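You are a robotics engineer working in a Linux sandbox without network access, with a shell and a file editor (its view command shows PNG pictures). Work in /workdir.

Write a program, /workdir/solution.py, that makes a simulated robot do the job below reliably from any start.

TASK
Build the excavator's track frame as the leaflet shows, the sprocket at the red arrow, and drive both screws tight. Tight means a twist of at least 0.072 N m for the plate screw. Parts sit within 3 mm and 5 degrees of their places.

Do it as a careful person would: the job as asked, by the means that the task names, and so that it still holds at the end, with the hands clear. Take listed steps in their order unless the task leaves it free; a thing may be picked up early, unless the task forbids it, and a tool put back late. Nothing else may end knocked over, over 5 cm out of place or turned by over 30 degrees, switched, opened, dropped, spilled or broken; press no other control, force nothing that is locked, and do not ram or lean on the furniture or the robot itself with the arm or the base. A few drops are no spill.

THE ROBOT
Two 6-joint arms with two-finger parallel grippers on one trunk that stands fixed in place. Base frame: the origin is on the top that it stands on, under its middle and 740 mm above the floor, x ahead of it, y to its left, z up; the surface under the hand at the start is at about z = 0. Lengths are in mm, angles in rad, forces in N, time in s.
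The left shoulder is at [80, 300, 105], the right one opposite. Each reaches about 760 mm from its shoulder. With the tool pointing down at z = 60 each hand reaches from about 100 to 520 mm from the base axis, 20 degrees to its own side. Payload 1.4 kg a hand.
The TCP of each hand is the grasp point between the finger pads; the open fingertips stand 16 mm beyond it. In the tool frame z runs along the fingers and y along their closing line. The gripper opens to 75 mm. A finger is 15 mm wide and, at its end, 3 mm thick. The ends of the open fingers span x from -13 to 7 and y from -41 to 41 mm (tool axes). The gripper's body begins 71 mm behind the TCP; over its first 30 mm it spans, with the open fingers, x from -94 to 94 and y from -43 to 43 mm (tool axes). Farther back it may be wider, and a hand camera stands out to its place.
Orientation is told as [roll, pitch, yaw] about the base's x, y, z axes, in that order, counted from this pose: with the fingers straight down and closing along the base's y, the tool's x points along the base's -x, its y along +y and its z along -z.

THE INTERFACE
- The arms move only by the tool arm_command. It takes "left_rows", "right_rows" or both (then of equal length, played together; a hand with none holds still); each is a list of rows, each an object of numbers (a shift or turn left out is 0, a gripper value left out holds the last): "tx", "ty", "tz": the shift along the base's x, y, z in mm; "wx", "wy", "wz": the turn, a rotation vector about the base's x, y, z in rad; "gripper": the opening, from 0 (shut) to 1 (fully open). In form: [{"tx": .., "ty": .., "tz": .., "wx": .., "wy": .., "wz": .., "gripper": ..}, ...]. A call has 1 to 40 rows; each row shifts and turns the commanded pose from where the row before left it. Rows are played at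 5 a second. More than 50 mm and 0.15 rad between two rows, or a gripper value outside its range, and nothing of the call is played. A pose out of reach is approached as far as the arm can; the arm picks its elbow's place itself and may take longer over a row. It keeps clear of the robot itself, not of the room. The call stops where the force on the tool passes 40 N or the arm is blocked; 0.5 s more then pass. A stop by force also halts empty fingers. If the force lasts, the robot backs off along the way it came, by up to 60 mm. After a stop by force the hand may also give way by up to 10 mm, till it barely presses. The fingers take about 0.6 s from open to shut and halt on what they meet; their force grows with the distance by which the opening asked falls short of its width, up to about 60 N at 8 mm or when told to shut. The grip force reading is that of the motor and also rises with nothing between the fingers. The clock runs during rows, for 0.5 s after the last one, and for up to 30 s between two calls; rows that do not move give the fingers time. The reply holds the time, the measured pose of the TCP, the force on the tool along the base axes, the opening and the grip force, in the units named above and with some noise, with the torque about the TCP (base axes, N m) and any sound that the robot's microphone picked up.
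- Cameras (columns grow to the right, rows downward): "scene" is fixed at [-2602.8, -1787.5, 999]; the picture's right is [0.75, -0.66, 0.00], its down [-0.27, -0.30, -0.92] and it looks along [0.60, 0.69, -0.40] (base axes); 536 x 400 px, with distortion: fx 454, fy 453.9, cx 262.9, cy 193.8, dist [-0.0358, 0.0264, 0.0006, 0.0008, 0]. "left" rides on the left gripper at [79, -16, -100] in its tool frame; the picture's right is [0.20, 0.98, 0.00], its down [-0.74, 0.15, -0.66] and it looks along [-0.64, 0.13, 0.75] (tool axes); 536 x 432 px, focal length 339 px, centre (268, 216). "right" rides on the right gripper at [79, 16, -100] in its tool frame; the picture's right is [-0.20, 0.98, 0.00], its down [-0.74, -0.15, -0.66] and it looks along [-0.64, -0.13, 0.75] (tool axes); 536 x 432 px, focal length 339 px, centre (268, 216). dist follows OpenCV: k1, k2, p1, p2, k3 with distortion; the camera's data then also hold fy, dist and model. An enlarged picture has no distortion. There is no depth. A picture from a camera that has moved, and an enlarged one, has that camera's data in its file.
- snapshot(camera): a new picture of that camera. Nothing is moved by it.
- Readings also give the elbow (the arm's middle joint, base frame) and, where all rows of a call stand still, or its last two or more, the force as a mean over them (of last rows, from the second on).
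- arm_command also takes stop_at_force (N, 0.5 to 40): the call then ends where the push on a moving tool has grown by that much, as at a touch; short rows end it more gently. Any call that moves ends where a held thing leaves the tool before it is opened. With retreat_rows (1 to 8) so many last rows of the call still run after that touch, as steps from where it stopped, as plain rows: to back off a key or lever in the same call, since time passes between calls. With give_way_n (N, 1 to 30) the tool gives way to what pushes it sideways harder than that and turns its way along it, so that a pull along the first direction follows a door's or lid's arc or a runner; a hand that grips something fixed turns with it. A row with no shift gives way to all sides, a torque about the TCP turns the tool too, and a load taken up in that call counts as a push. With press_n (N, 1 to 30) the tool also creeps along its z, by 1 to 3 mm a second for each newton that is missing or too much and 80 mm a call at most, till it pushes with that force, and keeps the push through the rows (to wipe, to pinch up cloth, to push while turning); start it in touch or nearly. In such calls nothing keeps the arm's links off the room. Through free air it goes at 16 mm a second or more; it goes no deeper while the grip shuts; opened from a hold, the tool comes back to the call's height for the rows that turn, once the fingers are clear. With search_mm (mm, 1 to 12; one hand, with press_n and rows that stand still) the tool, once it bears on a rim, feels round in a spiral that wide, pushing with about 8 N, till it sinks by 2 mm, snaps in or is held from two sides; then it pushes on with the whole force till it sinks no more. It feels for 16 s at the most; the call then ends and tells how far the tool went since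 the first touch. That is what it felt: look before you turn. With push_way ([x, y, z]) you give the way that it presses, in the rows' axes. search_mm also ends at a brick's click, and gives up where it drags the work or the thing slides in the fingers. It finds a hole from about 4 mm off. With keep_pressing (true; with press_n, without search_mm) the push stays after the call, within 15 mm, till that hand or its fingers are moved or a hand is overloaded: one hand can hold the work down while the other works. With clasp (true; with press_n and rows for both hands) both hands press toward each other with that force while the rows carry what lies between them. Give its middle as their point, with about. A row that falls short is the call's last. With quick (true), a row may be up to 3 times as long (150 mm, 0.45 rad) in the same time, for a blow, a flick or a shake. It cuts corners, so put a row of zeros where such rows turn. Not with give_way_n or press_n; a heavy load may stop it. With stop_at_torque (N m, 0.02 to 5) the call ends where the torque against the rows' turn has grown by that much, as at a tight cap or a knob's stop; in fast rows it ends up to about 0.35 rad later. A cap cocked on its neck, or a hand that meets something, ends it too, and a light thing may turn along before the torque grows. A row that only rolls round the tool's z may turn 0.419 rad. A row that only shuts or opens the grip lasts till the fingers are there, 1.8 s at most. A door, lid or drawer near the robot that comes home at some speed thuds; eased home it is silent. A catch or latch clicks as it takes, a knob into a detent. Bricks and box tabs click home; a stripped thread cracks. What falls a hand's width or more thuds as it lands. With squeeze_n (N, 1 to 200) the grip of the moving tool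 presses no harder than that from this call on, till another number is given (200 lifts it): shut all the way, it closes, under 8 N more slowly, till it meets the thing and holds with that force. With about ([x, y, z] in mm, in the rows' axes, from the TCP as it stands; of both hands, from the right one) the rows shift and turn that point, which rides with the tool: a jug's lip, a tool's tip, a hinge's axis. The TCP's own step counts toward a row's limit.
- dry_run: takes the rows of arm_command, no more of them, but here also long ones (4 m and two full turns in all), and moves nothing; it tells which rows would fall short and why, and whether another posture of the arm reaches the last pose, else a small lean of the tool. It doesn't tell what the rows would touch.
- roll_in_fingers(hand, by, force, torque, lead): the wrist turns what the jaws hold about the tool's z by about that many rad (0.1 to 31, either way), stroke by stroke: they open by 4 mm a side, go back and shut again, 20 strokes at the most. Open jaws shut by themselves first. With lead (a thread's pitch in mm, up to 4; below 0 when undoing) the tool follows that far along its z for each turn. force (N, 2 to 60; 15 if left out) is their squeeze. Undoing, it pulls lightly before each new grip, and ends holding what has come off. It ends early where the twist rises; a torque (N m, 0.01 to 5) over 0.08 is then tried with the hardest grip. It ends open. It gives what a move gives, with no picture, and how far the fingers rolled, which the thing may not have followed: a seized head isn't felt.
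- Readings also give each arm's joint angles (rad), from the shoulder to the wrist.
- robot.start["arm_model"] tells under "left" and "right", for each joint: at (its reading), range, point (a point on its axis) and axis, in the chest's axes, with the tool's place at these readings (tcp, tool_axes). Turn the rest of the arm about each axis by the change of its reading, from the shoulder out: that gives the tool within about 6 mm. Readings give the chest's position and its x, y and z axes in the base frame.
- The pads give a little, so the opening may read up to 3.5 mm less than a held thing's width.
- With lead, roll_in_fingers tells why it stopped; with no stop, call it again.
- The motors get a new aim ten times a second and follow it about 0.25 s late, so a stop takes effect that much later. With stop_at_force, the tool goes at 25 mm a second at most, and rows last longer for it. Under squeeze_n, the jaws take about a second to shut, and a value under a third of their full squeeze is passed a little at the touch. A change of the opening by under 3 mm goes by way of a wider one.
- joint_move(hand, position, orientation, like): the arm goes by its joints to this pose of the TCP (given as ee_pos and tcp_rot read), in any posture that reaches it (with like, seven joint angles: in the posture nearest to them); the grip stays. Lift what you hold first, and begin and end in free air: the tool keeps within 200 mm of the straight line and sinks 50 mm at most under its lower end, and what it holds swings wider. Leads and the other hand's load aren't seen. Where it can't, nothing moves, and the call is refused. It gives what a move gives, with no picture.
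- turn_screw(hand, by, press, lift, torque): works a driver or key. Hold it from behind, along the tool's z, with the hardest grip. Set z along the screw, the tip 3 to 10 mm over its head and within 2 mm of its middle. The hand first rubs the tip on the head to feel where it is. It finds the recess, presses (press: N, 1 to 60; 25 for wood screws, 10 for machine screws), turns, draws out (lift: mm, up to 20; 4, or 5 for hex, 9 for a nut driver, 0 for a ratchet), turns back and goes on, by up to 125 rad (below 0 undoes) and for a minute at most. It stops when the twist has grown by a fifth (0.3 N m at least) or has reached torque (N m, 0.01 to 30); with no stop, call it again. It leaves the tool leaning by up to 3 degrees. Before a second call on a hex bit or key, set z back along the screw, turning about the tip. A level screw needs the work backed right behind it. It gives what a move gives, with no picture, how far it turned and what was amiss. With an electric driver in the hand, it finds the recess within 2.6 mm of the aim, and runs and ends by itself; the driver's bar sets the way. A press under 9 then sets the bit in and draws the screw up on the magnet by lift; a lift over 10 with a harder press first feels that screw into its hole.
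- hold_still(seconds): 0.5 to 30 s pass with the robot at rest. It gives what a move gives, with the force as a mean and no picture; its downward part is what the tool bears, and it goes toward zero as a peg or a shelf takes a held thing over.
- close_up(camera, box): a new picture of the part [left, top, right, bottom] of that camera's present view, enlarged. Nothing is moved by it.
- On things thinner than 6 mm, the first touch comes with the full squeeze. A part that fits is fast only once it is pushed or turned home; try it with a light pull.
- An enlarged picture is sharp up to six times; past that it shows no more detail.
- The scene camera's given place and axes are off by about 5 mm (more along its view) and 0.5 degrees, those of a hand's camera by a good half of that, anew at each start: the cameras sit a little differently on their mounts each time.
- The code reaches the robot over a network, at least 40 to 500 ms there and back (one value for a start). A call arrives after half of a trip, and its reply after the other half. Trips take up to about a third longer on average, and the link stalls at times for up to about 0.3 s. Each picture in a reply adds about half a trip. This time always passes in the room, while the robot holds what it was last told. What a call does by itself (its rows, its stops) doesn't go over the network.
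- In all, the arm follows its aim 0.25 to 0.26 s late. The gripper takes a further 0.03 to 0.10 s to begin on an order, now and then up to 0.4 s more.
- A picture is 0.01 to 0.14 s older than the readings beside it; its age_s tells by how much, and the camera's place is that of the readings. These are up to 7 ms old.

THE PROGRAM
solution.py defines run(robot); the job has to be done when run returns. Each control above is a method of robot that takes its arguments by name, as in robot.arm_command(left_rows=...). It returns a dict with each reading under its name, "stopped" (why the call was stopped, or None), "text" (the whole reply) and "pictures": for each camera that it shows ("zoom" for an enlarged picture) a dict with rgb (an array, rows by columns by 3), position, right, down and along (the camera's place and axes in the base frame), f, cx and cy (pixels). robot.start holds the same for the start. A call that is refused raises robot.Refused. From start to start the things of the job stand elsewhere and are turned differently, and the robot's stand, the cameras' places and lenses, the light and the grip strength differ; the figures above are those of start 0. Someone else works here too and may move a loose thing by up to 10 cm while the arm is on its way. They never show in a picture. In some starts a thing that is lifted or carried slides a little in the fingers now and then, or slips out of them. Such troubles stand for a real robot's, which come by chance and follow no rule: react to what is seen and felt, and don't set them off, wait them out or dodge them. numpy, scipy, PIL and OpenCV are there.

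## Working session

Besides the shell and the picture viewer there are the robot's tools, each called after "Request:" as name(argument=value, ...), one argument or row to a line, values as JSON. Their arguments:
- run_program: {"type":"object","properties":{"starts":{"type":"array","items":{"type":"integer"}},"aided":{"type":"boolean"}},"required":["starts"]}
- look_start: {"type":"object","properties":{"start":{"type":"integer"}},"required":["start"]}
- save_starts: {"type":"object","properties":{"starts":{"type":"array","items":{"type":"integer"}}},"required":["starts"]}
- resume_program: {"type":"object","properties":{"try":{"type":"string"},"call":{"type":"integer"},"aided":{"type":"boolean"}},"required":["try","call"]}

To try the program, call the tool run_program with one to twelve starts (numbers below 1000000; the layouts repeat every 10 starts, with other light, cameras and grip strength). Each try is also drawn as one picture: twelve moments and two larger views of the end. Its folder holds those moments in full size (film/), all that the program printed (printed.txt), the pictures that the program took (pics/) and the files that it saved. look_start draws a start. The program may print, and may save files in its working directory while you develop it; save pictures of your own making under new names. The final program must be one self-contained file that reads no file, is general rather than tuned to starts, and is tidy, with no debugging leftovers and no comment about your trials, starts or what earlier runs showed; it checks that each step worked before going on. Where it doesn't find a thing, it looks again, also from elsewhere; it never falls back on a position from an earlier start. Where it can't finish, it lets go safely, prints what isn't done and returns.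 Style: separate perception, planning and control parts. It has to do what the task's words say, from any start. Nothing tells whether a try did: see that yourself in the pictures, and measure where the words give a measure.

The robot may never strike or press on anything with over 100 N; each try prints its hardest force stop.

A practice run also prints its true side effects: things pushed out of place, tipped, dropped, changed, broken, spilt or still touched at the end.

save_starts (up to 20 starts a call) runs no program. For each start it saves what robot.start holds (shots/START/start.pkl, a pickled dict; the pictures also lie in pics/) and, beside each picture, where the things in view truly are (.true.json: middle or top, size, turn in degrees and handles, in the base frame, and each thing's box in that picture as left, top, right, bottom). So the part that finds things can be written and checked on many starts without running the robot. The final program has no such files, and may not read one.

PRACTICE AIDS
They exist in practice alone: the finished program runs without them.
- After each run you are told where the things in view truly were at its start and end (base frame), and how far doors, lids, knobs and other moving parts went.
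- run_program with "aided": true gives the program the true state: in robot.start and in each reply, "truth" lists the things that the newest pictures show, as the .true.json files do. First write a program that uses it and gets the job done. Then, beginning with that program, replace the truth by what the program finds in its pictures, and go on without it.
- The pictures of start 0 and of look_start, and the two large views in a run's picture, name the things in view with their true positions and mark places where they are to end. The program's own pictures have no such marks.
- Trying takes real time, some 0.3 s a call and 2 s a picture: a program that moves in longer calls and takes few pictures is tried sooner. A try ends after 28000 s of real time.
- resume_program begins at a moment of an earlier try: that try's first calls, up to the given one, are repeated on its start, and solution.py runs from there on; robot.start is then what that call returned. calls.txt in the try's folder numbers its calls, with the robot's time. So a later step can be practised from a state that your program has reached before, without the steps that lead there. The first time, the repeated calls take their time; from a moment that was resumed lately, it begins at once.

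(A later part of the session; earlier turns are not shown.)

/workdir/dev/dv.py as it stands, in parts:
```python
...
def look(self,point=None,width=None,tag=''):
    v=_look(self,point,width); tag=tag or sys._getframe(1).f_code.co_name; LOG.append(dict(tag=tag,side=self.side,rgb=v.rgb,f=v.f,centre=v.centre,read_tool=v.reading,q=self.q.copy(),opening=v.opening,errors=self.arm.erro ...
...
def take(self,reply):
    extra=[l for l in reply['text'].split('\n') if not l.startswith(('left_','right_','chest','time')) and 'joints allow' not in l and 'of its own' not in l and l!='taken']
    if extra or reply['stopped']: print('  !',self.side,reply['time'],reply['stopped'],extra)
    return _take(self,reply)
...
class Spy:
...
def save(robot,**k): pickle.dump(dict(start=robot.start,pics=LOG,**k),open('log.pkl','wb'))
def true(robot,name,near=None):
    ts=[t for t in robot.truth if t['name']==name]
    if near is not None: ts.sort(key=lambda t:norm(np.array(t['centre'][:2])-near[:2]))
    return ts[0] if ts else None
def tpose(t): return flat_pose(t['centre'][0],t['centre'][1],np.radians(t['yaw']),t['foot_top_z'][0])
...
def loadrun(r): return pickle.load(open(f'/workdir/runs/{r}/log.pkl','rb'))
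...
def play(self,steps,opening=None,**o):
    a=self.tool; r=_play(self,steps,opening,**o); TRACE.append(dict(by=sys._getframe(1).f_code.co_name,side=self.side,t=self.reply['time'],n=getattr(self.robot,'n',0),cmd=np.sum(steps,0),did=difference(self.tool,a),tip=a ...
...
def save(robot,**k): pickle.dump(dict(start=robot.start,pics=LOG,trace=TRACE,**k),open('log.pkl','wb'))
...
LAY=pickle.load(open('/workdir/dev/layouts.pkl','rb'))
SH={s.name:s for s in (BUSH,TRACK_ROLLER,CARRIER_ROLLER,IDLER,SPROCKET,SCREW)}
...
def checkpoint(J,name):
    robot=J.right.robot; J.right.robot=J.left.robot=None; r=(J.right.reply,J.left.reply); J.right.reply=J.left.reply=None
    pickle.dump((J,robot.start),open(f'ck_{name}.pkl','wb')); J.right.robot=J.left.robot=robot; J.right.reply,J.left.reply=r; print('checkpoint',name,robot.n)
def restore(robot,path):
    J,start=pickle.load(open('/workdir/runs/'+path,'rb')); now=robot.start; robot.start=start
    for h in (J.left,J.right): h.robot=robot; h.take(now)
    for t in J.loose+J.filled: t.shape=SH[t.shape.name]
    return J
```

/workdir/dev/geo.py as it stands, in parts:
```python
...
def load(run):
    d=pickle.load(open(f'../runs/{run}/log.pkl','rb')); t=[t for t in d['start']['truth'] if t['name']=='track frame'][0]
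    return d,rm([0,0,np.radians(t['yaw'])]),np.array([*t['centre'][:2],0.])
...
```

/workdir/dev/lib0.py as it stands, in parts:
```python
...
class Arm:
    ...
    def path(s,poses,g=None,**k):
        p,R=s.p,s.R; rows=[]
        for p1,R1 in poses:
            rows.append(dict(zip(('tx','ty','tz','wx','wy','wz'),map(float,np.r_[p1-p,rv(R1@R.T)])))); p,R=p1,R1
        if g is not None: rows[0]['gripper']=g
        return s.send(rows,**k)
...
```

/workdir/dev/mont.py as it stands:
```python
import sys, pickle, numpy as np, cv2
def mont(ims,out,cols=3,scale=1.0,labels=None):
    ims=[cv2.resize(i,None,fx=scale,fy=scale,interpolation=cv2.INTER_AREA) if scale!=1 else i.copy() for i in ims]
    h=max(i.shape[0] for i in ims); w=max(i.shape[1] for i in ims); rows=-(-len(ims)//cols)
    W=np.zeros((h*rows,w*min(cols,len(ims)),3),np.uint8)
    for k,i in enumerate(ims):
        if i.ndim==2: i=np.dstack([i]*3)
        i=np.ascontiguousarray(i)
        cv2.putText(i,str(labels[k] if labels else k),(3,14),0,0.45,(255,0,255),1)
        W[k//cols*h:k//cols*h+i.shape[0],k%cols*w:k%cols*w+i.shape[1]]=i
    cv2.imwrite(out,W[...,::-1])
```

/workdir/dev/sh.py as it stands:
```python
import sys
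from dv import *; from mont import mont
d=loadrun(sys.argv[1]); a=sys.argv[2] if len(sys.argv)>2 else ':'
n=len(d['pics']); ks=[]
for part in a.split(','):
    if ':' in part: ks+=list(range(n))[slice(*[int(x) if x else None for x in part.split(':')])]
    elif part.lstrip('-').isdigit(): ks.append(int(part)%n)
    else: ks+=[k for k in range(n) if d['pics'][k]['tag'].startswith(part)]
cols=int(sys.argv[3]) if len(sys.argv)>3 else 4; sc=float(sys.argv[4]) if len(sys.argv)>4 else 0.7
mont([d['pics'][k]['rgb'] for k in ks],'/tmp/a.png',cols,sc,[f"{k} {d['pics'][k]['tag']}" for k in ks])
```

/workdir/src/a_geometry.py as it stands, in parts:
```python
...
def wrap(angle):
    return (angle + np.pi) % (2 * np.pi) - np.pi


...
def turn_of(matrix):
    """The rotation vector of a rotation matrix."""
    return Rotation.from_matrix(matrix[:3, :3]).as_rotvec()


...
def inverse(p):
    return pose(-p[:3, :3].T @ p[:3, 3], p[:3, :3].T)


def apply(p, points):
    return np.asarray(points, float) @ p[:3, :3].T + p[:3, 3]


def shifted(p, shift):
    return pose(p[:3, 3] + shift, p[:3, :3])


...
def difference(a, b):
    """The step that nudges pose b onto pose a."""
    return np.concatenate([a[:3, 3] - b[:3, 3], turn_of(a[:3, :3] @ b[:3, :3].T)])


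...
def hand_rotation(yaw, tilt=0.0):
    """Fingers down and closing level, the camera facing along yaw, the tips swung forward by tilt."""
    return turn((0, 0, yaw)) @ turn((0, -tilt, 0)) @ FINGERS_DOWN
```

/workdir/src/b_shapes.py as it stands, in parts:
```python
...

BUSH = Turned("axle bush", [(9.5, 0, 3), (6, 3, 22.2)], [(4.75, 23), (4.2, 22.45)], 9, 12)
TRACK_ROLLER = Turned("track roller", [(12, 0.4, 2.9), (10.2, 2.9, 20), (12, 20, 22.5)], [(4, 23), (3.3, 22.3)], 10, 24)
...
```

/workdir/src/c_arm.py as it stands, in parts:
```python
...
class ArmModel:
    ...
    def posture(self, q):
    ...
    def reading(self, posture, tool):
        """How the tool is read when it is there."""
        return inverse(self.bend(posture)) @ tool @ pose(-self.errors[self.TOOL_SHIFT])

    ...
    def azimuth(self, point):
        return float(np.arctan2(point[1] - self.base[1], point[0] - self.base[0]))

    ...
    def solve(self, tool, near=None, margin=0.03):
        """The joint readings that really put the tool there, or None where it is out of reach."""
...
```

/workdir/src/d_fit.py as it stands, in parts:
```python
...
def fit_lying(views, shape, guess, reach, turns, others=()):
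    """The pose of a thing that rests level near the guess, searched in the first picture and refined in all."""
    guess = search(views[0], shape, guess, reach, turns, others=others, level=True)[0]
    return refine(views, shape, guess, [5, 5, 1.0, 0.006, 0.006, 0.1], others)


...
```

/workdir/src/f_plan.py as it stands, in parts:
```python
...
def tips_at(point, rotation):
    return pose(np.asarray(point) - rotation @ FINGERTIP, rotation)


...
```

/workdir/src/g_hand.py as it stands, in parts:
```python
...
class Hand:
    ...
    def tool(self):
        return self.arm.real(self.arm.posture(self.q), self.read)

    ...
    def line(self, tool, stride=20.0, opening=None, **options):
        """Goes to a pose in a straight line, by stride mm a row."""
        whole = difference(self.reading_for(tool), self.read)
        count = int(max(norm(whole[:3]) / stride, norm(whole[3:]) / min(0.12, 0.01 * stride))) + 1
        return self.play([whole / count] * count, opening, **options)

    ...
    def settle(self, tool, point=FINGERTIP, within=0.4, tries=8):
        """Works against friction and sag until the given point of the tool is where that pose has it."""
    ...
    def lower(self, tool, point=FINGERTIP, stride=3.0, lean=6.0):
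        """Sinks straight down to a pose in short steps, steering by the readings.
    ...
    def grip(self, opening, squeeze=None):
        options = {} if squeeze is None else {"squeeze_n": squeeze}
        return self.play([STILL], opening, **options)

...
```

```bash
cd /workdir/dev; head -30 ../runs/021_start20/printed.txt | cut -c1-200; python sh.py 021_start20 2,4,6,8,10,12 3 0.9
```

```text
   way 1 41
   seen plate screw [ 501.89 -362.91   -1.05] 0.9 tilt 0.15 gap 18
   seen plate screw [ 502.57 -363.52   -0.94] 0.78 tilt 0.15 gap 18
   miss [ 0.36 -0.63  0.83]
   opening 7.8 47.3
   way 1 49
  measured False 0.84 0.92 [ 254.55 -177.4    29.61] [ 1.98 -6.27  6.46] lean 0.06474579767781524 {'name': 'plate screw', 'centre': [252.0, -151.0, 49.0], 'size': [9.0, 9.0, 16.0], 'yaw': 179.0, 'tilt
  touch [ 0.   -6.4   3.68] [ 0.9 -0.7  2. ]
  touch [-0.28 -7.76  2.48] [ 0.9 -0.6  0.8]
  touch [-0.38 -7.58  1.4 ] [ 0.7 -0.6  1.4]
  touch [-0.35 -7.7   0.2 ] [ 0.2 -1.   2.6]
  touch [-1.2  -6.6  -1.32] [ 1.5 -0.2  1.6]
  touch [-1.22 -6.62 -1.62] [0.8 0.  0.9]
  touch [ 0.06 -6.61 -2.22] [1.  2.9 3.7]
  touch [-0.12 -6.82 -2.32] [2.4 2.9 8.5]
   scale 0.9859915455657312
  measured True 0.83 0.93 [ 254.72 -178.11   28.89] [ 0.26 -8.73  0.  ] lean 0.1514322798629122 {'name': 'plate screw', 'centre': [251.0, -148.0, 41.0], 'size': [9.0, 9.0, 16.0], 'yaw': 179.0, 'tilt':
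  up [-0.02 -7.95  0.4 ] [-3.2 -2.   1.2]
  over [0.02 0.46 1.48] [1.4 1.7 0.8]
  feel [-0.25  0.03 -0.8 ] [ 0.37 -0.31  1.08] [2.5 2.2 0.9]
  feel [ 0.23  0.21 -0.8 ] [ 0.75 -0.59  0.59] [0.  1.3 0.8]
  feel [ 0.41  0.39 -0.8 ] [ 0.66 -0.56  0.28] [-2.1 -1.6  1.5]
  feel [ 0.35  0.33 -0.8 ] [ 0.72 -0.67  0.2 ] [3.5 3.4 7.4]
  feel [0.41 0.39 0.  ] [ 0.82 -0.56  0.1 ] [2.2 1.1 7.2]
  feel [0.35 0.45 0.  ] [ 0.82 -0.56  0.1 ] [1.4 2.9 7.2]
   scale 1.0037099652131243
  measured True 0.76 0.93 [ 255.07 -178.12   28.69] [ 1.52 -1.48  0.  ] lean 1.0679746917717163 {'name': 'plate screw', 'centre': [259.0, -150.0, 41.0], 'size': [9.0, 9.0, 16.0], 'yaw': 179.0, 'tilt':
  feel [0.75 0.68 0.  ] [ 0.25 -1.73  0.12] [-0.7 -1.5  7.4]
  feel [ 0.88 -0.06  0.  ] [ 0.5  -1.26 -0.01] [-1.2 -0.9  5.9]
  feel [0.7  0.18 0.  ] [ 0.69 -0.91  0.21] [2.3 1.9 5.1]
```

View /tmp/a.png

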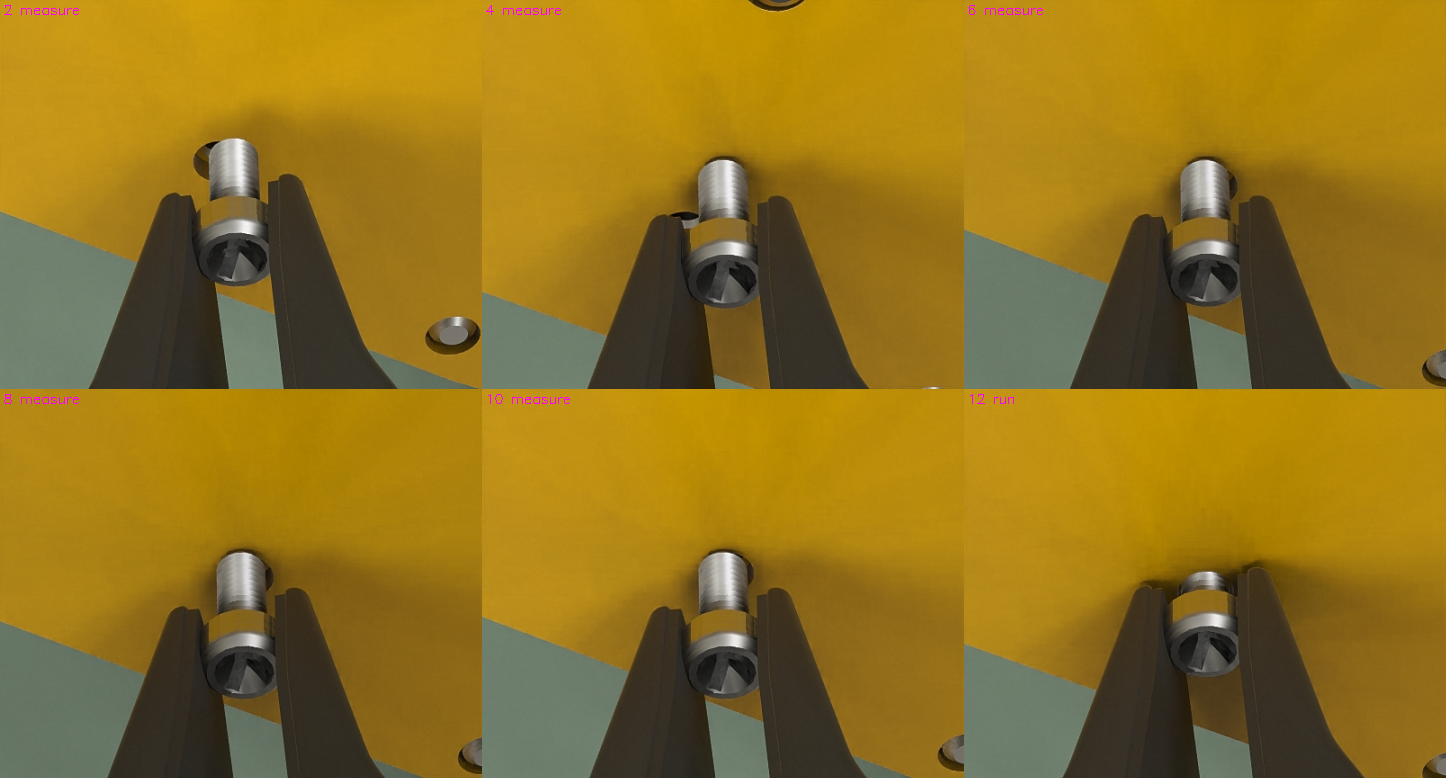

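```bash
cd /workdir; cat > solution.py <<'E'
import sys; sys.path.insert(0,'/workdir/dev')
from dv import *
def run(robot):
    robot=Spy(robot); J=restore(robot,'021_start20/ck_screw.pkl'); hand=H=J.right; self=J; post=POSTS[0]
    def measure(level):
        close = hand.look(apply(self.plate,(*post,level+12)), 40)
        pl = fit_lying([hand.look(), close], PLATE, self.plate, 10, np.radians(np.arange(-6,7,1.5))); self.plate=pl.pose
        print('  measured',round(pl.share,2),self.plate[:3,3],np.degrees(turn_of(self.plate)),'tip',apply(inverse(self.plate),apply(H.tool,FINGERTIP))-(*post,4),true(robot,'plate screw',J.plate[:3,3]))
    try:
        H.grip(17); measure(-3)
        p=apply(self.plate,(*post,4+5+0.7)); T=tips_at(p,hand_rotation(H.arm.azimuth(p),0))
        H.line(shifted(T,(0,0,5)),3); H.settle(shifted(T,(0,0,3))); measure(-3)
        p=apply(self.plate,(*post,4+5+0.7)); T=tips_at(p,T[:3,:3]); H.lower(T); print(H.q)
        checkpoint(J,'ready')
        for k in range(3):
            r=H.take(robot.roll_in_fingers(hand='right',by=6.3,force=15,torque=0.1,lead=0.8)); print(H.q,H.opening,r['time']); measure(-4)
        checkpoint(J,'rolled')
    finally: save(robot)
E
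```

```text
(no output)
```

Request:
resume_program(
  try="021_start20",
  call=564,
  aided=true,
)

```text
start 20: the program ran to its end; ended at 659 s after 24 calls; force stops 0; side effects: none; picture: runs/022_start20/film.png
truly, at the start (base frame, mm): track frame middle [248.0, -177.0, 18.0], turned -95.0 degrees; idler wheel middle [312.0, -535.0, 10.0], turned -172.0 degrees; side plate middle [435.0, -186.0, 16.0], turned -93.0 degrees; plate screw middle [510.0, -309.0, 8.0], turned 112.0 degrees; plate screw middle [495.0, -361.0, 8.0], turned 136.0 degrees; screw block middle [430.0, -395.0, 10.0], turned -90.0 degrees; plate rest middle [435.0, -186.0, 7.0], turned -93.0 degrees; track frame leaflet middle [638.0, -263.0, 133.0], turned -92.0 degrees; electric cross screwdriver middle [470.0, -529.0, 159.0], turned -93.0 degrees; electric cross screwdriver shaft middle [470.0, -529.0, 55.0], turned to -0.0 degrees (shut 0.0, open 360.0); tool block middle [468.0, -571.0, 35.0], turned -93.0 degrees; box of track bolts middle [700.0, 283.0, 29.0], turned -89.0 degrees; cross screwdriver middle [466.0, -612.0, 101.0], turned -93.0 degrees; box of shims middle [708.0, 147.0, 25.0], turned -88.0 degrees
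truly, at the end (base frame, mm): track frame middle [249.0, -177.0, 18.0], turned -96.0 degrees; idler wheel middle [236.0, -298.0, 18.0], turned -114.0 degrees; track roller middle [235.0, -107.0, 17.0], turned 2.0 degrees; track roller middle [231.0, -152.0, 17.0], turned -81.0 degrees; carrier roller middle [277.0, -110.0, 17.0], turned 41.0 degrees; side plate middle [249.0, -177.0, 31.0], turned -95.0 degrees; plate screw middle [262.0, -148.0, 34.0], turned 66.0 degrees; plate rest middle [434.0, -186.0, 7.0], turned -93.0 degrees; screw block middle [430.0, -395.0, 10.0], turned -90.0 degrees; box of track bolts middle [700.0, 283.0, 29.0], turned -89.0 degrees; box of shims middle [708.0, 147.0, 25.0], turned -88.0 degrees; track frame leaflet middle [638.0, -263.0, 133.0], turned -92.0 degrees; electric cross screwdriver middle [470.0, -529.0, 159.0], turned -93.0 degrees
truly, parts that move: electric cross screwdriver shaft turns from 0 (shut) to 360 (open) degrees: -0 at the start, -0 to -0 on the way, -0 at the end
  measured 0.9 [ 255.44 -177.22   28.91] [  0.22  -0.1  -95.59] tip [-2.4   1.67  1.61] {'name': 'plate screw', 'centre': [261.0, -148.0, 34.0], 'size': [9.0, 9.0, 16.0], 'yaw': 179.0, 'tilt': 0, 'foot_top_z': [26.0, 42.0]}
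  measured 0.88 [ 255.65 -177.64   29.21] [  1.01  -0.9  -95.68] tip [ 1.05 -0.27  8.72] {'name': 'plate screw', 'centre': [261.0, -148.0, 34.0], 'size': [9.0, 9.0, 16.0], 'yaw': 179.0, 'tilt': 0, 'foot_top_z': [26.0, 42.0]}
[ 0.62  0.16  1.94  1.08  1.53 -0.07]
checkpoint ready 15
  ! right 637.6 the arm has no room for the strokes ['fingers rolled: 1.972', 'strokes: 5', 'stopped: the arm has no room for the strokes']
[ 0.44 -0.11  2.22  1.06  1.53  2.02] 7.8 637.6
  measured 0.8 [ 256.82 -179.3    29.33] [  1.12  -1.32 -96.3 ] tip [3.16 0.16 5.87] {'name': 'plate screw', 'centre': [262.0, -149.0, 34.0], 'size': [9.0, 9.0, 16.0], 'yaw': 68.0, 'tilt': 0, 'foot_top_z': [26.0, 42.0]}
  ! right 655.8 the grip shut on nothing ['fingers rolled: 0.017', 'strokes: 1', 'stopped: the grip shut on nothing']
[ 0.43 -0.11  2.24  1.06  1.52  2.02] 0.0 655.8
  measured 0.83 [ 256.12 -177.18   29.08] [  1.24  -1.42 -95.58] tip [10.68 -1.19  1.86] {'name': 'plate screw', 'centre': [262.0, -148.0, 34.0], 'size': [9.0, 9.0, 16.0], 'yaw': 66.0, 'tilt': 0, 'foot_top_z': [26.0, 42.0]}
  ! right 658.6 the jaws are shut, and hold nothing ['fingers rolled: 0.0', 'strokes: 0', 'stopped: the jaws are shut, and hold nothing']
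[ 0.43 -0.12  2.24  1.06  1.52  2.02] 0.0 658.6
  measured 0.84 [ 256.04 -177.28   29.02] [  1.33  -1.45 -95.6 ] tip [10.63 -1.17  1.9 ] {'name': 'plate screw', 'centre': [262.0, -148.0, 34.0], 'size': [9.0, 9.0, 16.0], 'yaw': 66.0, 'tilt': 0, 'foot_top_z': [26.0, 42.0]}
checkpoint rolled 24
```

```bash
cd /workdir; cat > solution.py <<'E'
import sys; sys.path.insert(0,'/workdir/dev')
from dv import *
def run(robot):
    robot=Spy(robot); J=restore(robot,'021_start20/ck_screw.pkl'); hand=H=J.right; self=J; post=POSTS[0]; arm=H.arm
    def tip(): return apply(inverse(self.plate),apply(H.tool,FINGERTIP))-(*post,4)
    def measure(level):
        close = hand.look(apply(self.plate,(*post,level+4)), 40)
        pl = fit_lying([hand.look(), close], PLATE, self.plate, 10, np.radians(np.arange(-6,7,1.5))); self.plate=pl.pose
        s=true(robot,'plate screw',J.plate[:3,3])
        print('  measured',round(pl.share,2),self.plate[:3,3],np.degrees(turn_of(self.plate)),'tip',tip(),s['centre'],s['yaw'],s['foot_top_z'])
    def at(level,roll):
        p=apply(self.plate,(*post,4+level)); return tips_at(p,hand_rotation(arm.azimuth(p)-roll,0))
    def arc(l0,r0,l1,r1,opening=None,**o):
        n=int(abs(r1-r0)/0.14)+1; q=H.q; R=[]
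        for s in np.linspace(0,1,n+1):
            T=at(l0+s*(l1-l0),r0+s*(r1-r0)); q=arm.solve(T,q,-0.1); R.append(arm.reading(arm.posture(q),T))
        return H.play([difference(b,a) for a,b in zip(R,R[1:])],opening,**o)
    try:
        H.grip(17); measure(5); gap=5.0; A=1.65
        H.line(at(gap+4,0),3); roll=0
        for k in range(16):
            level=max(gap-0.3,1.0)
            arc(level+1.5,roll,level+1.5,-A,17); H.settle(at(level+1,-A),within=1.5); measure(gap+2)
            H.settle(at(level,-A),within=0.7); a=tip(); H.grip(0,20); t0=H.reply['right_torque']
            stop=arc(level,-A,level-0.4,A,stop_at_torque=0.1)
            roll=wrap(arm.azimuth(H.tool[:3,3])-np.arctan2(-H.tool[0,1],H.tool[1,1]))
            print(k,'stroke',a,tip(),round(roll,2),stop,t0,H.reply['right_torque'],H.force,H.opening); gap-=0.8*(roll+A)/2/np.pi
            H.grip(17); H.line(shifted(H.tool,(0,0,1.5)))
            if stop: break
        measure(2)
        checkpoint(J,'rolled')
    finally: save(robot)
E
```

```text
(no output)
```

Request:
resume_program(
  try="021_start20",
  call=564,
  aided=true,
)

```text
start 20: the program ran to its end; ended at 870 s after 163 calls; force stops 0; side effects: none; picture: runs/023_start20/film.png
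truly, at the start (base frame, mm): track frame middle [248.0, -177.0, 18.0], turned -95.0 degrees; idler wheel middle [312.0, -535.0, 10.0], turned -172.0 degrees; side plate middle [435.0, -186.0, 16.0], turned -93.0 degrees; plate screw middle [510.0, -309.0, 8.0], turned 112.0 degrees; plate screw middle [495.0, -361.0, 8.0], turned 136.0 degrees; screw block middle [430.0, -395.0, 10.0], turned -90.0 degrees; plate rest middle [435.0, -186.0, 7.0], turned -93.0 degrees; track frame leaflet middle [638.0, -263.0, 133.0], turned -92.0 degrees; electric cross screwdriver middle [470.0, -529.0, 159.0], turned -93.0 degrees; electric cross screwdriver shaft middle [470.0, -529.0, 55.0], turned to -0.0 degrees (shut 0.0, open 360.0); tool block middle [468.0, -571.0, 35.0], turned -93.0 degrees; box of track bolts middle [700.0, 283.0, 29.0], turned -89.0 degrees; cross screwdriver middle [466.0, -612.0, 101.0], turned -93.0 degrees; box of shims middle [708.0, 147.0, 25.0], turned -88.0 degrees
truly, at the end (base frame, mm): track frame middle [249.0, -178.0, 18.0], turned -96.0 degrees; drive sprocket middle [261.0, -56.0, 18.0], turned -3.0 degrees; idler wheel middle [234.0, -299.0, 18.0], turned -114.0 degrees; track roller middle [236.0, -107.0, 17.0], turned 2.0 degrees; track roller middle [231.0, -153.0, 17.0], turned -81.0 degrees; side plate middle [250.0, -177.0, 31.0], turned -96.0 degrees; plate screw middle [263.0, -149.0, 29.0], turned 150.0 degrees; plate rest middle [434.0, -186.0, 7.0], turned -93.0 degrees; screw block middle [430.0, -395.0, 10.0], turned -90.0 degrees; box of track bolts middle [700.0, 283.0, 29.0], turned -89.0 degrees; box of shims middle [708.0, 147.0, 25.0], turned -88.0 degrees; track frame leaflet middle [638.0, -263.0, 133.0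], turned -92.0 degrees; electric cross screwdriver middle [470.0, -529.0, 159.0], turned -93.0 degrees
truly, parts that move: electric cross screwdriver shaft turns from 0 (shut) to 360 (open) degrees: -0 at the start, -0 to -0 on the way, -0 at the end
, -0.01, 0.04] [0.1, -0.02, 0.06] [2.6 0.4 0.8] 7.8
  measured 0.92 [ 255.01 -176.98   29.22] [  1.48  -1.3  -95.48] tip [2.91 0.33 3.84] [261.0, -148.0, 32.0] 154.0 [24.0, 40.0]
4 stroke [-0.37  0.39  2.86] [0.54 0.61 2.09] 1.64 None [0.02, 0.07, 0.0] [-0.15, -0.04, 0.05] [ 3.8  4.3 -0.3] 7.8
  measured 0.89 [ 255.48 -177.92   29.18] [  1.43  -1.32 -95.77] tip [0.22 0.61 4.02] [261.0, -148.0, 32.0] -36.0 [24.0, 40.0]
5 stroke [ 0.49 -0.37  2.67] [-0.69 -0.59  2.07] 1.64 None [-0.05, 0.04, 0.0] [-0.03, 0.04, 0.03] [3.  2.4 3.4] 7.8
  measured 0.94 [ 255.39 -178.04   29.02] [  1.44  -1.26 -95.75] tip [1.45 0.48 3.15] [261.0, -149.0, 31.0] 138.0 [23.0, 39.0]
6 stroke [0.26 0.13 2.22] [-0.65 -0.57  1.74] 1.64 None [0.0, -0.1, 0.0] [0.04, 0.06, 0.06] [ 2.9  3.7 -1.2] 7.8
  measured 0.91 [ 255.02 -177.77   29.2 ] [  1.44  -1.32 -95.67] tip [ 1.7  -0.3   2.28] [261.0, -149.0, 31.0] -45.0 [23.0, 39.0]
7 stroke [-0.34  0.37  1.35] [-0.29  0.19  1.07] 1.65 None [-0.1, 0.0, 0.0] [-0.08, 0.0, 0.03] [2.9 3.2 0.7] 7.8
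  measured 0.92 [ 255.18 -177.36   29.48] [  1.54  -1.5  -95.56] tip [ 1.97 -0.84  2.43] [261.0, -149.0, 30.0] 127.0 [22.0, 38.0]
8 stroke [-0.46  0.29  1.76] [0.2  0.03 0.78] 1.65 None [-0.07, 0.04, -0.02] [-0.05, 0.0, 0.03] [3.6 2.1 4.7] 7.8
  measured 0.88 [ 254.99 -177.15   29.28] [  1.49  -1.48 -95.51] tip [0.92 0.36 2.53] [261.0, -149.0, 30.0] -62.0 [22.0, 38.0]
9 stroke [-0.41 -0.11  1.2 ] [0.69 0.89 0.67] 1.64 None [0.04, -0.04, -0.03] [-0.11, 0.0, 0.03] [4.5 2.7 2.6] 8.1
  measured 0.92 [ 255.48 -176.91   29.43] [  1.56  -1.54 -95.66] tip [0.74 0.05 2.94] [261.0, -149.0, 30.0] 111.0 [22.0, 38.0]
10 stroke [-0.45  0.13  1.11] [ 0.01 -0.41  0.72] 1.63 None [0.13, 0.02, 0.0] [-0.15, -0.17, 0.05] [2.9 1.3 5.8] 7.3
  measured 0.89 [ 256.06 -177.39   29.49] [  1.25  -1.43 -95.82] tip [0.73 0.54 2.97] [261.0, -149.0, 29.0] -80.0 [21.0, 37.0]
  ! right 867.2 stopped in row 20 (right hand): the torque grew by the amount asked; the commanded pose is now the measured one ['stopped in row 20 (right hand): the torque grew by the amount asked; the commanded pose is now the measured one']
11 stroke [-0.06  0.14  0.47] [-0.52 -1.49  0.24] 1.0 stopped in row 20 (right hand): the torque grew by the amount asked; the commanded pose is now the measured one [0.06, 0.03, -0.03] [0.03, -0.09, -0.1] [-1.9 -1.3 -0.9] 7.8
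  measured 0.88 [ 256.68 -177.82   29.17] [  0.38  -0.37 -96.43] tip [-0.71 -2.03  1.24] [263.0, -149.0, 29.0] 150.0 [21.0, 37.0]
checkpoint rolled 163
```

```bash
cd /workdir; python - <<'E'
s=open('solution.py').read()
s=s.replace("""        checkpoint(J,'rolled')
""","""        checkpoint(J,'rolled')
        def report(tag):
            H.look(); s=true(robot,'plate screw',J.plate[:3,3]); f=true(robot,'side plate'); print(tag,H.reply['right_torque'],H.force,'screw',s['yaw'],'plate',f['yaw'],f['centre'])
        for squeeze in (20,45):
            H.line(at(2.5,0),3); H.settle(at(2,0),within=1); measure(2); H.settle(at(1.0,0),within=0.6); H.grip(0,squeeze); report('grip')
            for k in range(14):
                arc(1,k*0.05,1,k*0.05+0.05); report(k)
            H.grip(17); H.line(shifted(H.tool,(0,0,1.5))); report('open')
""").replace("print(k,'stroke'","0 and print(k,'stroke'").replace("print('  measured'","0 and print('  measured'")
open('solution.py','w').write(s)
E
```

```text
(no output)
```

Request:
resume_program(
  try="021_start20",
  call=564,
  aided=true,
)

```text
start 20: the program ran to its end; ended at 923 s after 236 calls; force stops 0; side effects: none; picture: runs/024_start20/film.png
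truly, at the start (base frame, mm): track frame middle [248.0, -177.0, 18.0], turned -95.0 degrees; idler wheel middle [312.0, -535.0, 10.0], turned -172.0 degrees; side plate middle [435.0, -186.0, 16.0], turned -93.0 degrees; plate screw middle [510.0, -309.0, 8.0], turned 112.0 degrees; plate screw middle [495.0, -361.0, 8.0], turned 136.0 degrees; screw block middle [430.0, -395.0, 10.0], turned -90.0 degrees; plate rest middle [435.0, -186.0, 7.0], turned -93.0 degrees; track frame leaflet middle [638.0, -263.0, 133.0], turned -92.0 degrees; electric cross screwdriver middle [470.0, -529.0, 159.0], turned -93.0 degrees; electric cross screwdriver shaft middle [470.0, -529.0, 55.0], turned to -0.0 degrees (shut 0.0, open 360.0); tool block middle [468.0, -571.0, 35.0], turned -93.0 degrees; box of track bolts middle [700.0, 283.0, 29.0], turned -89.0 degrees; cross screwdriver middle [466.0, -612.0, 101.0], turned -93.0 degrees; box of shims middle [708.0, 147.0, 25.0], turned -88.0 degrees
truly, at the end (base frame, mm): track frame middle [249.0, -178.0, 18.0], turned -96.0 degrees; drive sprocket middle [260.0, -56.0, 18.0], turned -3.0 degrees; idler wheel middle [234.0, -299.0, 18.0], turned -114.0 degrees; track roller middle [235.0, -107.0, 17.0], turned 2.0 degrees; track roller middle [231.0, -153.0, 17.0], turned -81.0 degrees; side plate middle [249.0, -178.0, 31.0], turned -96.0 degrees; plate screw middle [262.0, -149.0, 29.0], turned 130.0 degrees; plate rest middle [434.0, -186.0, 7.0], turned -93.0 degrees; screw block middle [430.0, -395.0, 10.0], turned -90.0 degrees; box of track bolts middle [700.0, 283.0, 29.0], turned -89.0 degrees; box of shims middle [708.0, 147.0, 25.0], turned -88.0 degrees; track frame leaflet middle [638.0, -263.0, 133.0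], turned -92.0 degrees; electric cross screwdriver middle [470.0, -529.0, 159.0], turned -93.0 degrees
truly, parts that move: electric cross screwdriver shaft turns from 0 (shut) to 360 (open) degrees: -0 at the start, -0 to -0 on the way, -0 at the end
09, 0.07, 0.25] [-0.1 -0.3  0.9] screw 149.0 plate -96.0 [249.0, -178.0, 31.0]
2 [0.05, -0.14, 0.18] [-4.7 -1.4  0.3] screw 147.0 plate -96.0 [249.0, -178.0, 31.0]
3 [0.16, -0.01, 0.26] [-3.  -2.7 -0.3] screw 145.0 plate -96.0 [249.0, -178.0, 31.0]
4 [0.16, -0.09, 0.2] [-4.4 -2.7  0.1] screw 143.0 plate -96.0 [249.0, -178.0, 31.0]
5 [-0.02, 0.12, 0.26] [3.  3.2 0.9] screw 142.0 plate -96.0 [249.0, -178.0, 31.0]
6 [-0.14, 0.03, 0.24] [2.1 3.8 1.9] screw 140.0 plate -96.0 [249.0, -178.0, 31.0]
7 [0.14, -0.08, 0.21] [3.7 1.5 1.8] screw 138.0 plate -96.0 [249.0, -178.0, 31.0]
8 [0.11, 0.07, 0.27] [3.8 0.8 2.1] screw 137.0 plate -96.0 [249.0, -178.0, 31.0]
9 [-0.13, -0.07, 0.28] [4.1 3.7 1.2] screw 136.0 plate -96.0 [249.0, -178.0, 31.0]
10 [-0.11, -0.08, 0.29] [4.  4.3 1.5] screw 136.0 plate -96.0 [249.0, -178.0, 31.0]
11 [0.0, 0.17, 0.25] [5.1 3.2 0.9] screw 135.0 plate -96.0 [249.0, -178.0, 31.0]
12 [-0.1, -0.03, 0.26] [2.7 3.7 1.6] screw 135.0 plate -96.0 [249.0, -178.0, 31.0]
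13 [0.05, -0.18, 0.15] [2.8 1.  3. ] screw 135.0 plate -96.0 [249.0, -178.0, 31.0]
open [0.04, 0.05, 0.04] [ 0.3  0.8 -2.4] screw 135.0 plate -96.0 [249.0, -178.0, 31.0]
grip [-0.04, 0.02, 0.02] [2.6 2.7 3.7] screw 135.0 plate -96.0 [249.0, -178.0, 31.0]
0 [-0.04, 0.11, 0.18] [3.3 2.4 2.1] screw 134.0 plate -96.0 [249.0, -178.0, 31.0]
1 [0.07, -0.09, 0.2] [-3.8 -1.1  1.9] screw 134.0 plate -96.0 [249.0, -178.0, 31.0]
2 [0.1, -0.01, 0.18] [-2.3 -2.  -0.9] screw 134.0 plate -96.0 [249.0, -178.0, 31.0]
3 [0.03, 0.08, 0.17] [3.4 1.4 0. ] screw 134.0 plate -96.0 [249.0, -178.0, 31.0]
4 [-0.01, -0.05, 0.16] [3.9 2.8 0.7] screw 133.0 plate -96.0 [249.0, -178.0, 31.0]
5 [0.07, 0.0, 0.21] [-2.4 -0.8  0.2] screw 133.0 plate -96.0 [249.0, -178.0, 31.0]
6 [0.12, -0.11, 0.14] [-3.1 -0.7  0. ] screw 133.0 plate -96.0 [249.0, -178.0, 31.0]
7 [-0.13, 0.07, 0.2] [3.5 3.5 2.9] screw 133.0 plate -96.0 [249.0, -178.0, 31.0]
8 [0.02, -0.16, 0.22] [-1.   1.3 -0.2] screw 133.0 plate -96.0 [249.0, -178.0, 31.0]
9 [-0.04, 0.07, 0.26] [4.  2.4 1.9] screw 132.0 plate -96.0 [249.0, -178.0, 31.0]
10 [-0.07, -0.13, 0.15] [-0.9  1.6 -0.5] screw 131.0 plate -96.0 [249.0, -178.0, 31.0]
11 [0.02, 0.13, 0.26] [5.2 2.3 1.4] screw 131.0 plate -96.0 [249.0, -178.0, 31.0]
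12 [0.08, -0.01, 0.25] [-1.4 -0.2  0.1] screw 130.0 plate -96.0 [249.0, -178.0, 31.0]
13 [-0.05, -0.1, 0.23] [2.8 2.1 0.8] screw 130.0 plate -96.0 [249.0, -178.0, 31.0]
open [0.01, 0.0, 0.05] [ 1.3  0.2 -2. ] screw 130.0 plate -96.0 [249.0, -178.0, 31.0]
```

```bash
cd /workdir/dev; tail -36 ../runs/024_start20/printed.txt | head -6 | cut -c1-220; cat > t9.py <<'E'
from dv import *
d=loadrun('024_start20'); T=d['trace']
for t in T[-52:]:
    print(t['by'],t['t'],np.round(t['cmd'][5],3),np.round(t['did'][5],3),t['tip'],t['op'],t['q'][5])
E
python t9.py | awk 'NR%2==0'; python sh.py 024_start20 -36,-35,-34,-33,-18,-17 3 0.9
```

```text
  ! right 860.5 stopped in row 18 (right hand): the torque grew by the amount asked; the commanded pose is now the measured one ['stopped in row 18 (right hand): the torque grew by the amount asked; the commanded pose is
checkpoint rolled 158
grip [-0.02, -0.12, 0.0] [-1.7 -0.9  0.1] screw 152.0 plate -96.0 [249.0, -178.0, 31.0]
0 [-0.01, -0.12, 0.22] [0.3 0.9 0.9] screw 151.0 plate -96.0 [249.0, -178.0, 31.0]
1 [0.09, 0.07, 0.25] [-0.1 -0.3  0.9] screw 149.0 plate -96.0 [249.0, -178.0, 31.0]
2 [0.05, -0.14, 0.18] [-4.7 -1.4  0.3] screw 147.0 plate -96.0 [249.0, -178.0, 31.0]
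line 842.8 0.0 -0.0 [ 267.13 -148.6    34.19] 16.7 1.405
settle 849.2 0.013 0.012 [ 267.25 -148.14   35.32] 16.7 -1.534
settle 851.7 0.003 0.006 [ 268.06 -148.51   35.25] 16.7 -1.546
arc 860.5 -3.296 -2.335 [ 268.12 -148.61   34.62] 7.3 0.518
line 862.5 0.0 0.002 [ 268.18 -148.74   35.42] 17.3 0.515
settle 869.4 0.003 0.007 [ 268.54 -149.49   35.37] 17.3 -0.068
settle 871.9 -0.003 0.001 [ 268.16 -148.29   35.26] 17.3 -0.068
grip 874.3 0.0 -0.003 [ 268.33 -149.09   34.49] 7.3 -0.065
arc 876.7 -0.05 -0.048 [ 268.26 -149.07   34.64] 7.3 0.007
arc 879.1 -0.05 -0.045 [ 268.62 -149.58   34.67] 7.3 0.087
arc 881.5 -0.05 -0.049 [ 268.73 -149.49   34.61] 7.6 0.168
arc 884.0 -0.05 -0.039 [ 268.47 -149.44   34.66] 7.6 0.255
arc 886.5 -0.05 -0.044 [ 268.79 -149.38   34.73] 7.3 0.34
arc 889.0 -0.05 -0.047 [ 268.88 -149.41   34.77] 7.6 0.431
arc 891.4 -0.05 -0.041 [ 268.79 -149.34   34.59] 7.6 0.515
line 893.7 0.0 -0.003 [ 268.75 -149.47   34.51] 16.5 0.534
settle 900.4 0.007 0.01 [ 268.29 -148.36   35.5 ] 16.5 -0.061
grip 903.6 0.0 -0.003 [ 268.73 -148.52   34.96] 7.3 -0.063
arc 906.0 -0.05 -0.05 [ 269.23 -149.32   34.77] 7.3 -0.005
arc 908.4 -0.05 -0.052 [ 269.24 -149.19   35.02] 7.3 0.08
arc 910.8 -0.05 -0.044 [ 269.48 -149.19   34.97] 7.3 0.169
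arc 913.2 -0.05 -0.048 [ 269.62 -149.23   35.  ] 7.3 0.248
arc 915.6 -0.05 -0.05 [ 269.64 -149.1    34.95] 7.6 0.333
arc 918.1 -0.05 -0.051 [ 269.85 -149.43   34.88] 7.3 0.419
arc 920.5 -0.05 -0.05 [ 269.82 -149.34   34.93] 7.3 0.504
line 922.6 -0.0 0.0 [ 269.1  -148.75   35.33] 17.3 0.527
```

View /tmp/a.png

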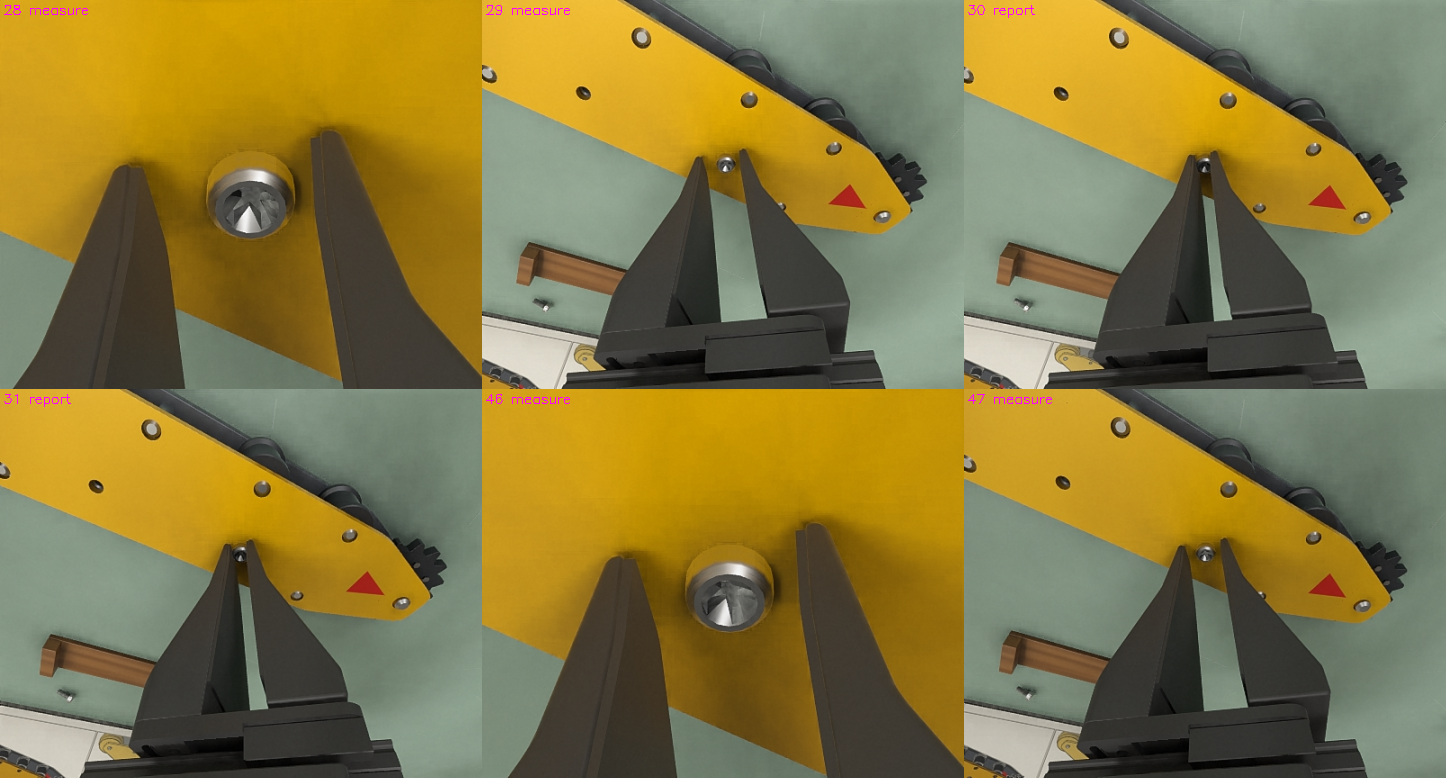

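```bash
cd /workdir/dev; cat > t9.py <<'E'
from dv import *
im=np.full((2*620,5*400,3),255,np.uint8)
col={'track frame':(90,90,90),'side plate':(230,190,0),'plate rest':(150,90,40),'screw block':(150,90,40),'tool block':(150,90,40),'track frame leaflet':(200,200,200),'axle bush':(200,120,60),'drive sprocket':(0,0,0),'idler wheel':(220,170,0),'track roller':(0,0,0),'carrier roller':(120,120,255),'plate screw':(255,0,0)}
for k in range(10):
    L=LAY[k]; o=np.array([(k%5)*400+170,(k//5)*620+0]); sc=0.36
    def P(p): return tuple(int(v) for v in (o[0]-p[1]*sc*0.9+0, o[1]+400-p[0]*sc*0.9))
    for t in L:
        if 'size' not in t: continue
        T=tpose(t); a,b,h=t['size']; c=col.get(t['name'],(0,120,255))
        if a<60: cv2.circle(im,P(t['centre']),max(2,int(a/2*sc)),c,-1)
        else: cv2.polylines(im,[np.array([P(apply(T,(x*a/2,y*b/2,0))) for x,y in((-1,-1),(1,-1),(1,1),(-1,1))])],True,c,2)
    for p in ((0,0),(60,300),(60,-300)): cv2.circle(im,P(p),14,(0,160,0),1)
    cv2.circle(im,P((80,-300)),int(450*sc*0.9),(0,200,0),1)
    cv2.putText(im,str(k),(o[0]-100,o[1]+150),0,1,(0,0,0),2)
    f=[t for t in L if t['name']=='track frame'][0]; p=[t for t in L if t['name']=='side plate'][0]; print(k,f['centre'],f['yaw'],p['centre'],p['yaw'],len([t for t in L if t['name'] in SH]))
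cv2.imwrite('/tmp/a.png',np.vstack([im[90:480],im[710:1100]])[...,::-1])
E
python t9.py
```

```text
0 [248.0, -177.0, 18.0] -95.0 [435.0, -186.0, 16.0] -93.0 12
1 [286.0, -166.0, 18.0] -48.0 [393.0, -31.0, 16.0] -55.0 12
2 [301.0, -142.0, 18.0] 141.0 [355.0, -63.0, 16.0] -45.0 12
3 [165.0, -121.0, 18.0] 178.0 [443.0, -76.0, 16.0] -84.0 12
4 [286.0, -125.0, 18.0] -86.0 [445.0, -31.0, 16.0] -89.0 12
5 [35.0, -124.0, 18.0] 175.0 [265.0, -63.0, 16.0] -93.0 12
6 [218.0, -154.0, 18.0] 162.0 [409.0, -37.0, 16.0] -93.0 11
7 [287.0, -234.0, 18.0] -104.0 [427.0, -185.0, 16.0] -90.0 12
8 [327.0, -184.0, 18.0] 134.0 [338.0, -10.0, 16.0] -45.0 12
9 [272.0, -118.0, 18.0] 125.0 [371.0, 8.0, 16.0] -47.0 12
```

View /tmp/a.png

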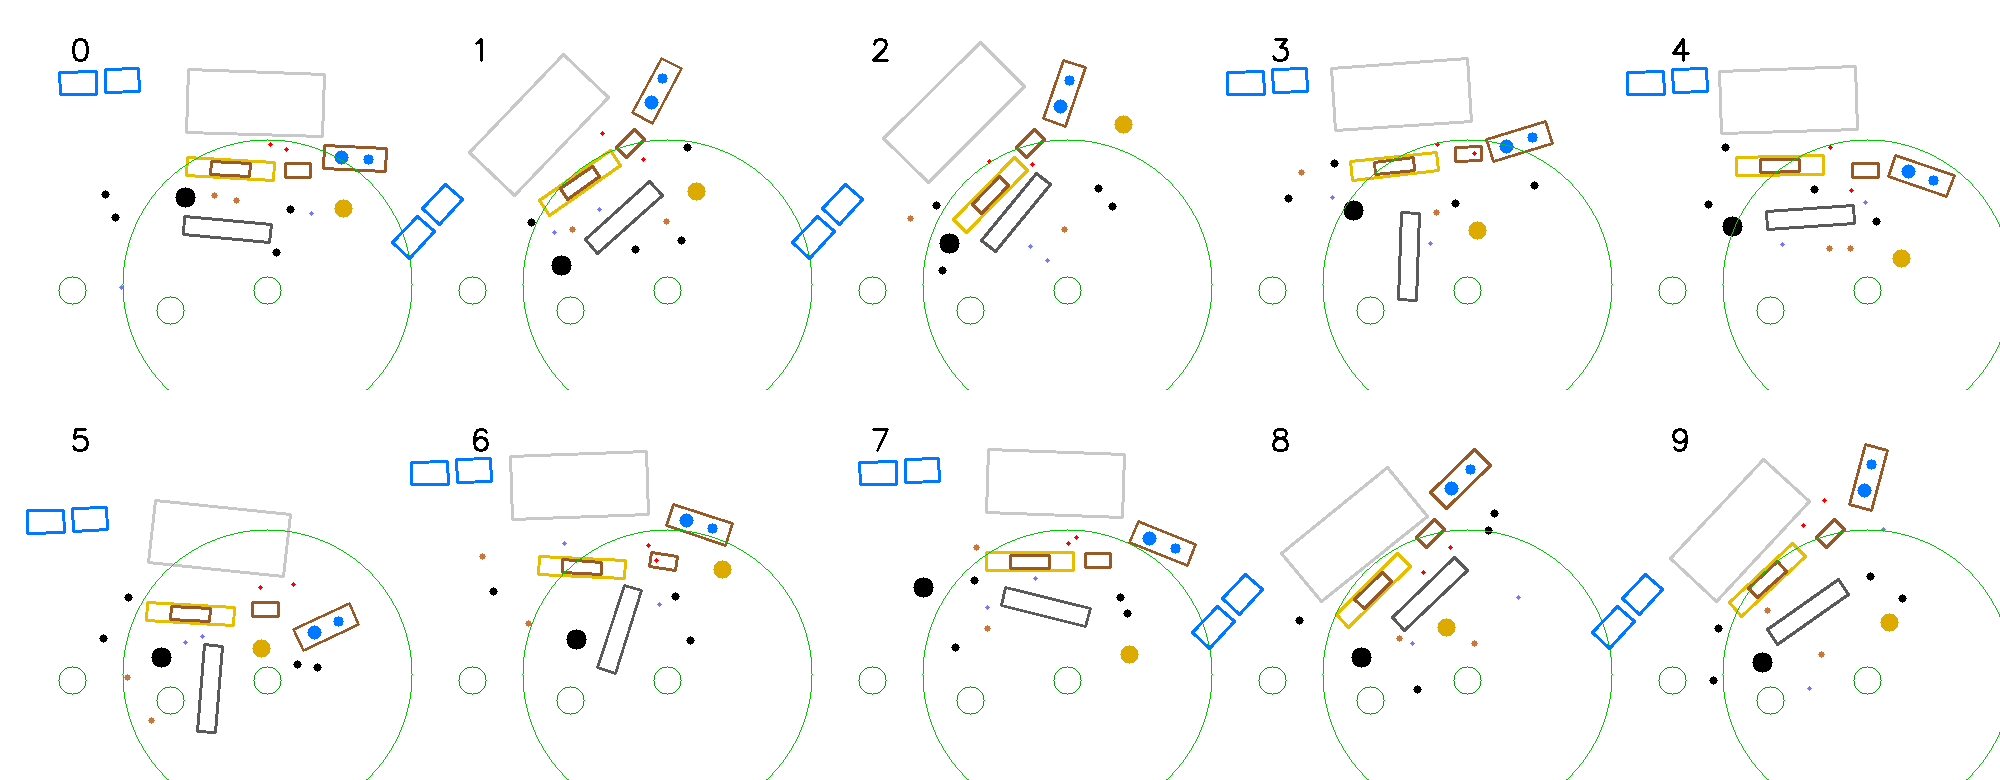

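```bash
cd /workdir/dev; cat > t9.py <<'E'
from dv import *
from mont import mont
ims=[];lab=[]
for r in ('005_start2','005_start3','005_start5'):
    d=pickle.load(open(f'/workdir/runs/{r}/log.pkl','rb')); pics=d['pics'] if isinstance(d,dict) else d
    print(len(pics),list(pics[0].keys()),[ (p['hand'],round(p['q'][0],1)) for p in pics])
    for k in (1,2,3,7,8,9):
        ims.append(pics[k]['rgb']); lab.append(f"{r[-1]} {pics[k]['hand']} {pics[k]['q'][0]:.1f}")
mont(ims,'/tmp/a.png',6,0.6,lab)
E
python t9.py
```

```text
10 ['position', 'right', 'down', 'along', 'f', 'cx', 'cy', 'age_s', 'rgb', 'q', 'p', 'R', 'hand', 'truth', 'box', 'tag', 'opening'] [('left', np.float64(1.1)), ('left', np.float64(0.6)), ('left', np.float64(0.1)), ('left', np.float64(-0.5)), ('right', np.float64(-1.6)), ('right', np.float64(-1.1)), ('right', np.float64(-0.5)), ('right', np.float64(0.0)), ('right', np.float64(0.6)), ('right', np.float64(1.1))]
10 ['position', 'right', 'down', 'along', 'f', 'cx', 'cy', 'age_s', 'rgb', 'q', 'p', 'R', 'hand', 'truth', 'box', 'tag', 'opening'] [('left', np.float64(1.1)), ('left', np.float64(0.6)), ('left', np.float64(0.1)), ('left', np.float64(-0.5)), ('right', np.float64(-1.6)), ('right', np.float64(-1.0)), ('right', np.float64(-0.5)), ('right', np.float64(0.0)), ('right', np.float64(0.6)), ('right', np.float64(1.1))]
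10 ['position', 'right', 'down', 'along', 'f', 'cx', 'cy', 'age_s', 'rgb', 'q', 'p', 'R', 'hand', 'truth', 'box', 'tag', 'opening'] [('left', np.float64(1.1)), ('left', np.float64(0.6)), ('left', np.float64(0.0)), ('left', np.float64(-0.5)), ('right', np.float64(-1.6)), ('right', np.float64(-1.0)), ('right', np.float64(-0.5)), ('right', np.float64(0.0)), ('right', np.float64(0.6)), ('right', np.float64(1.1))]
```

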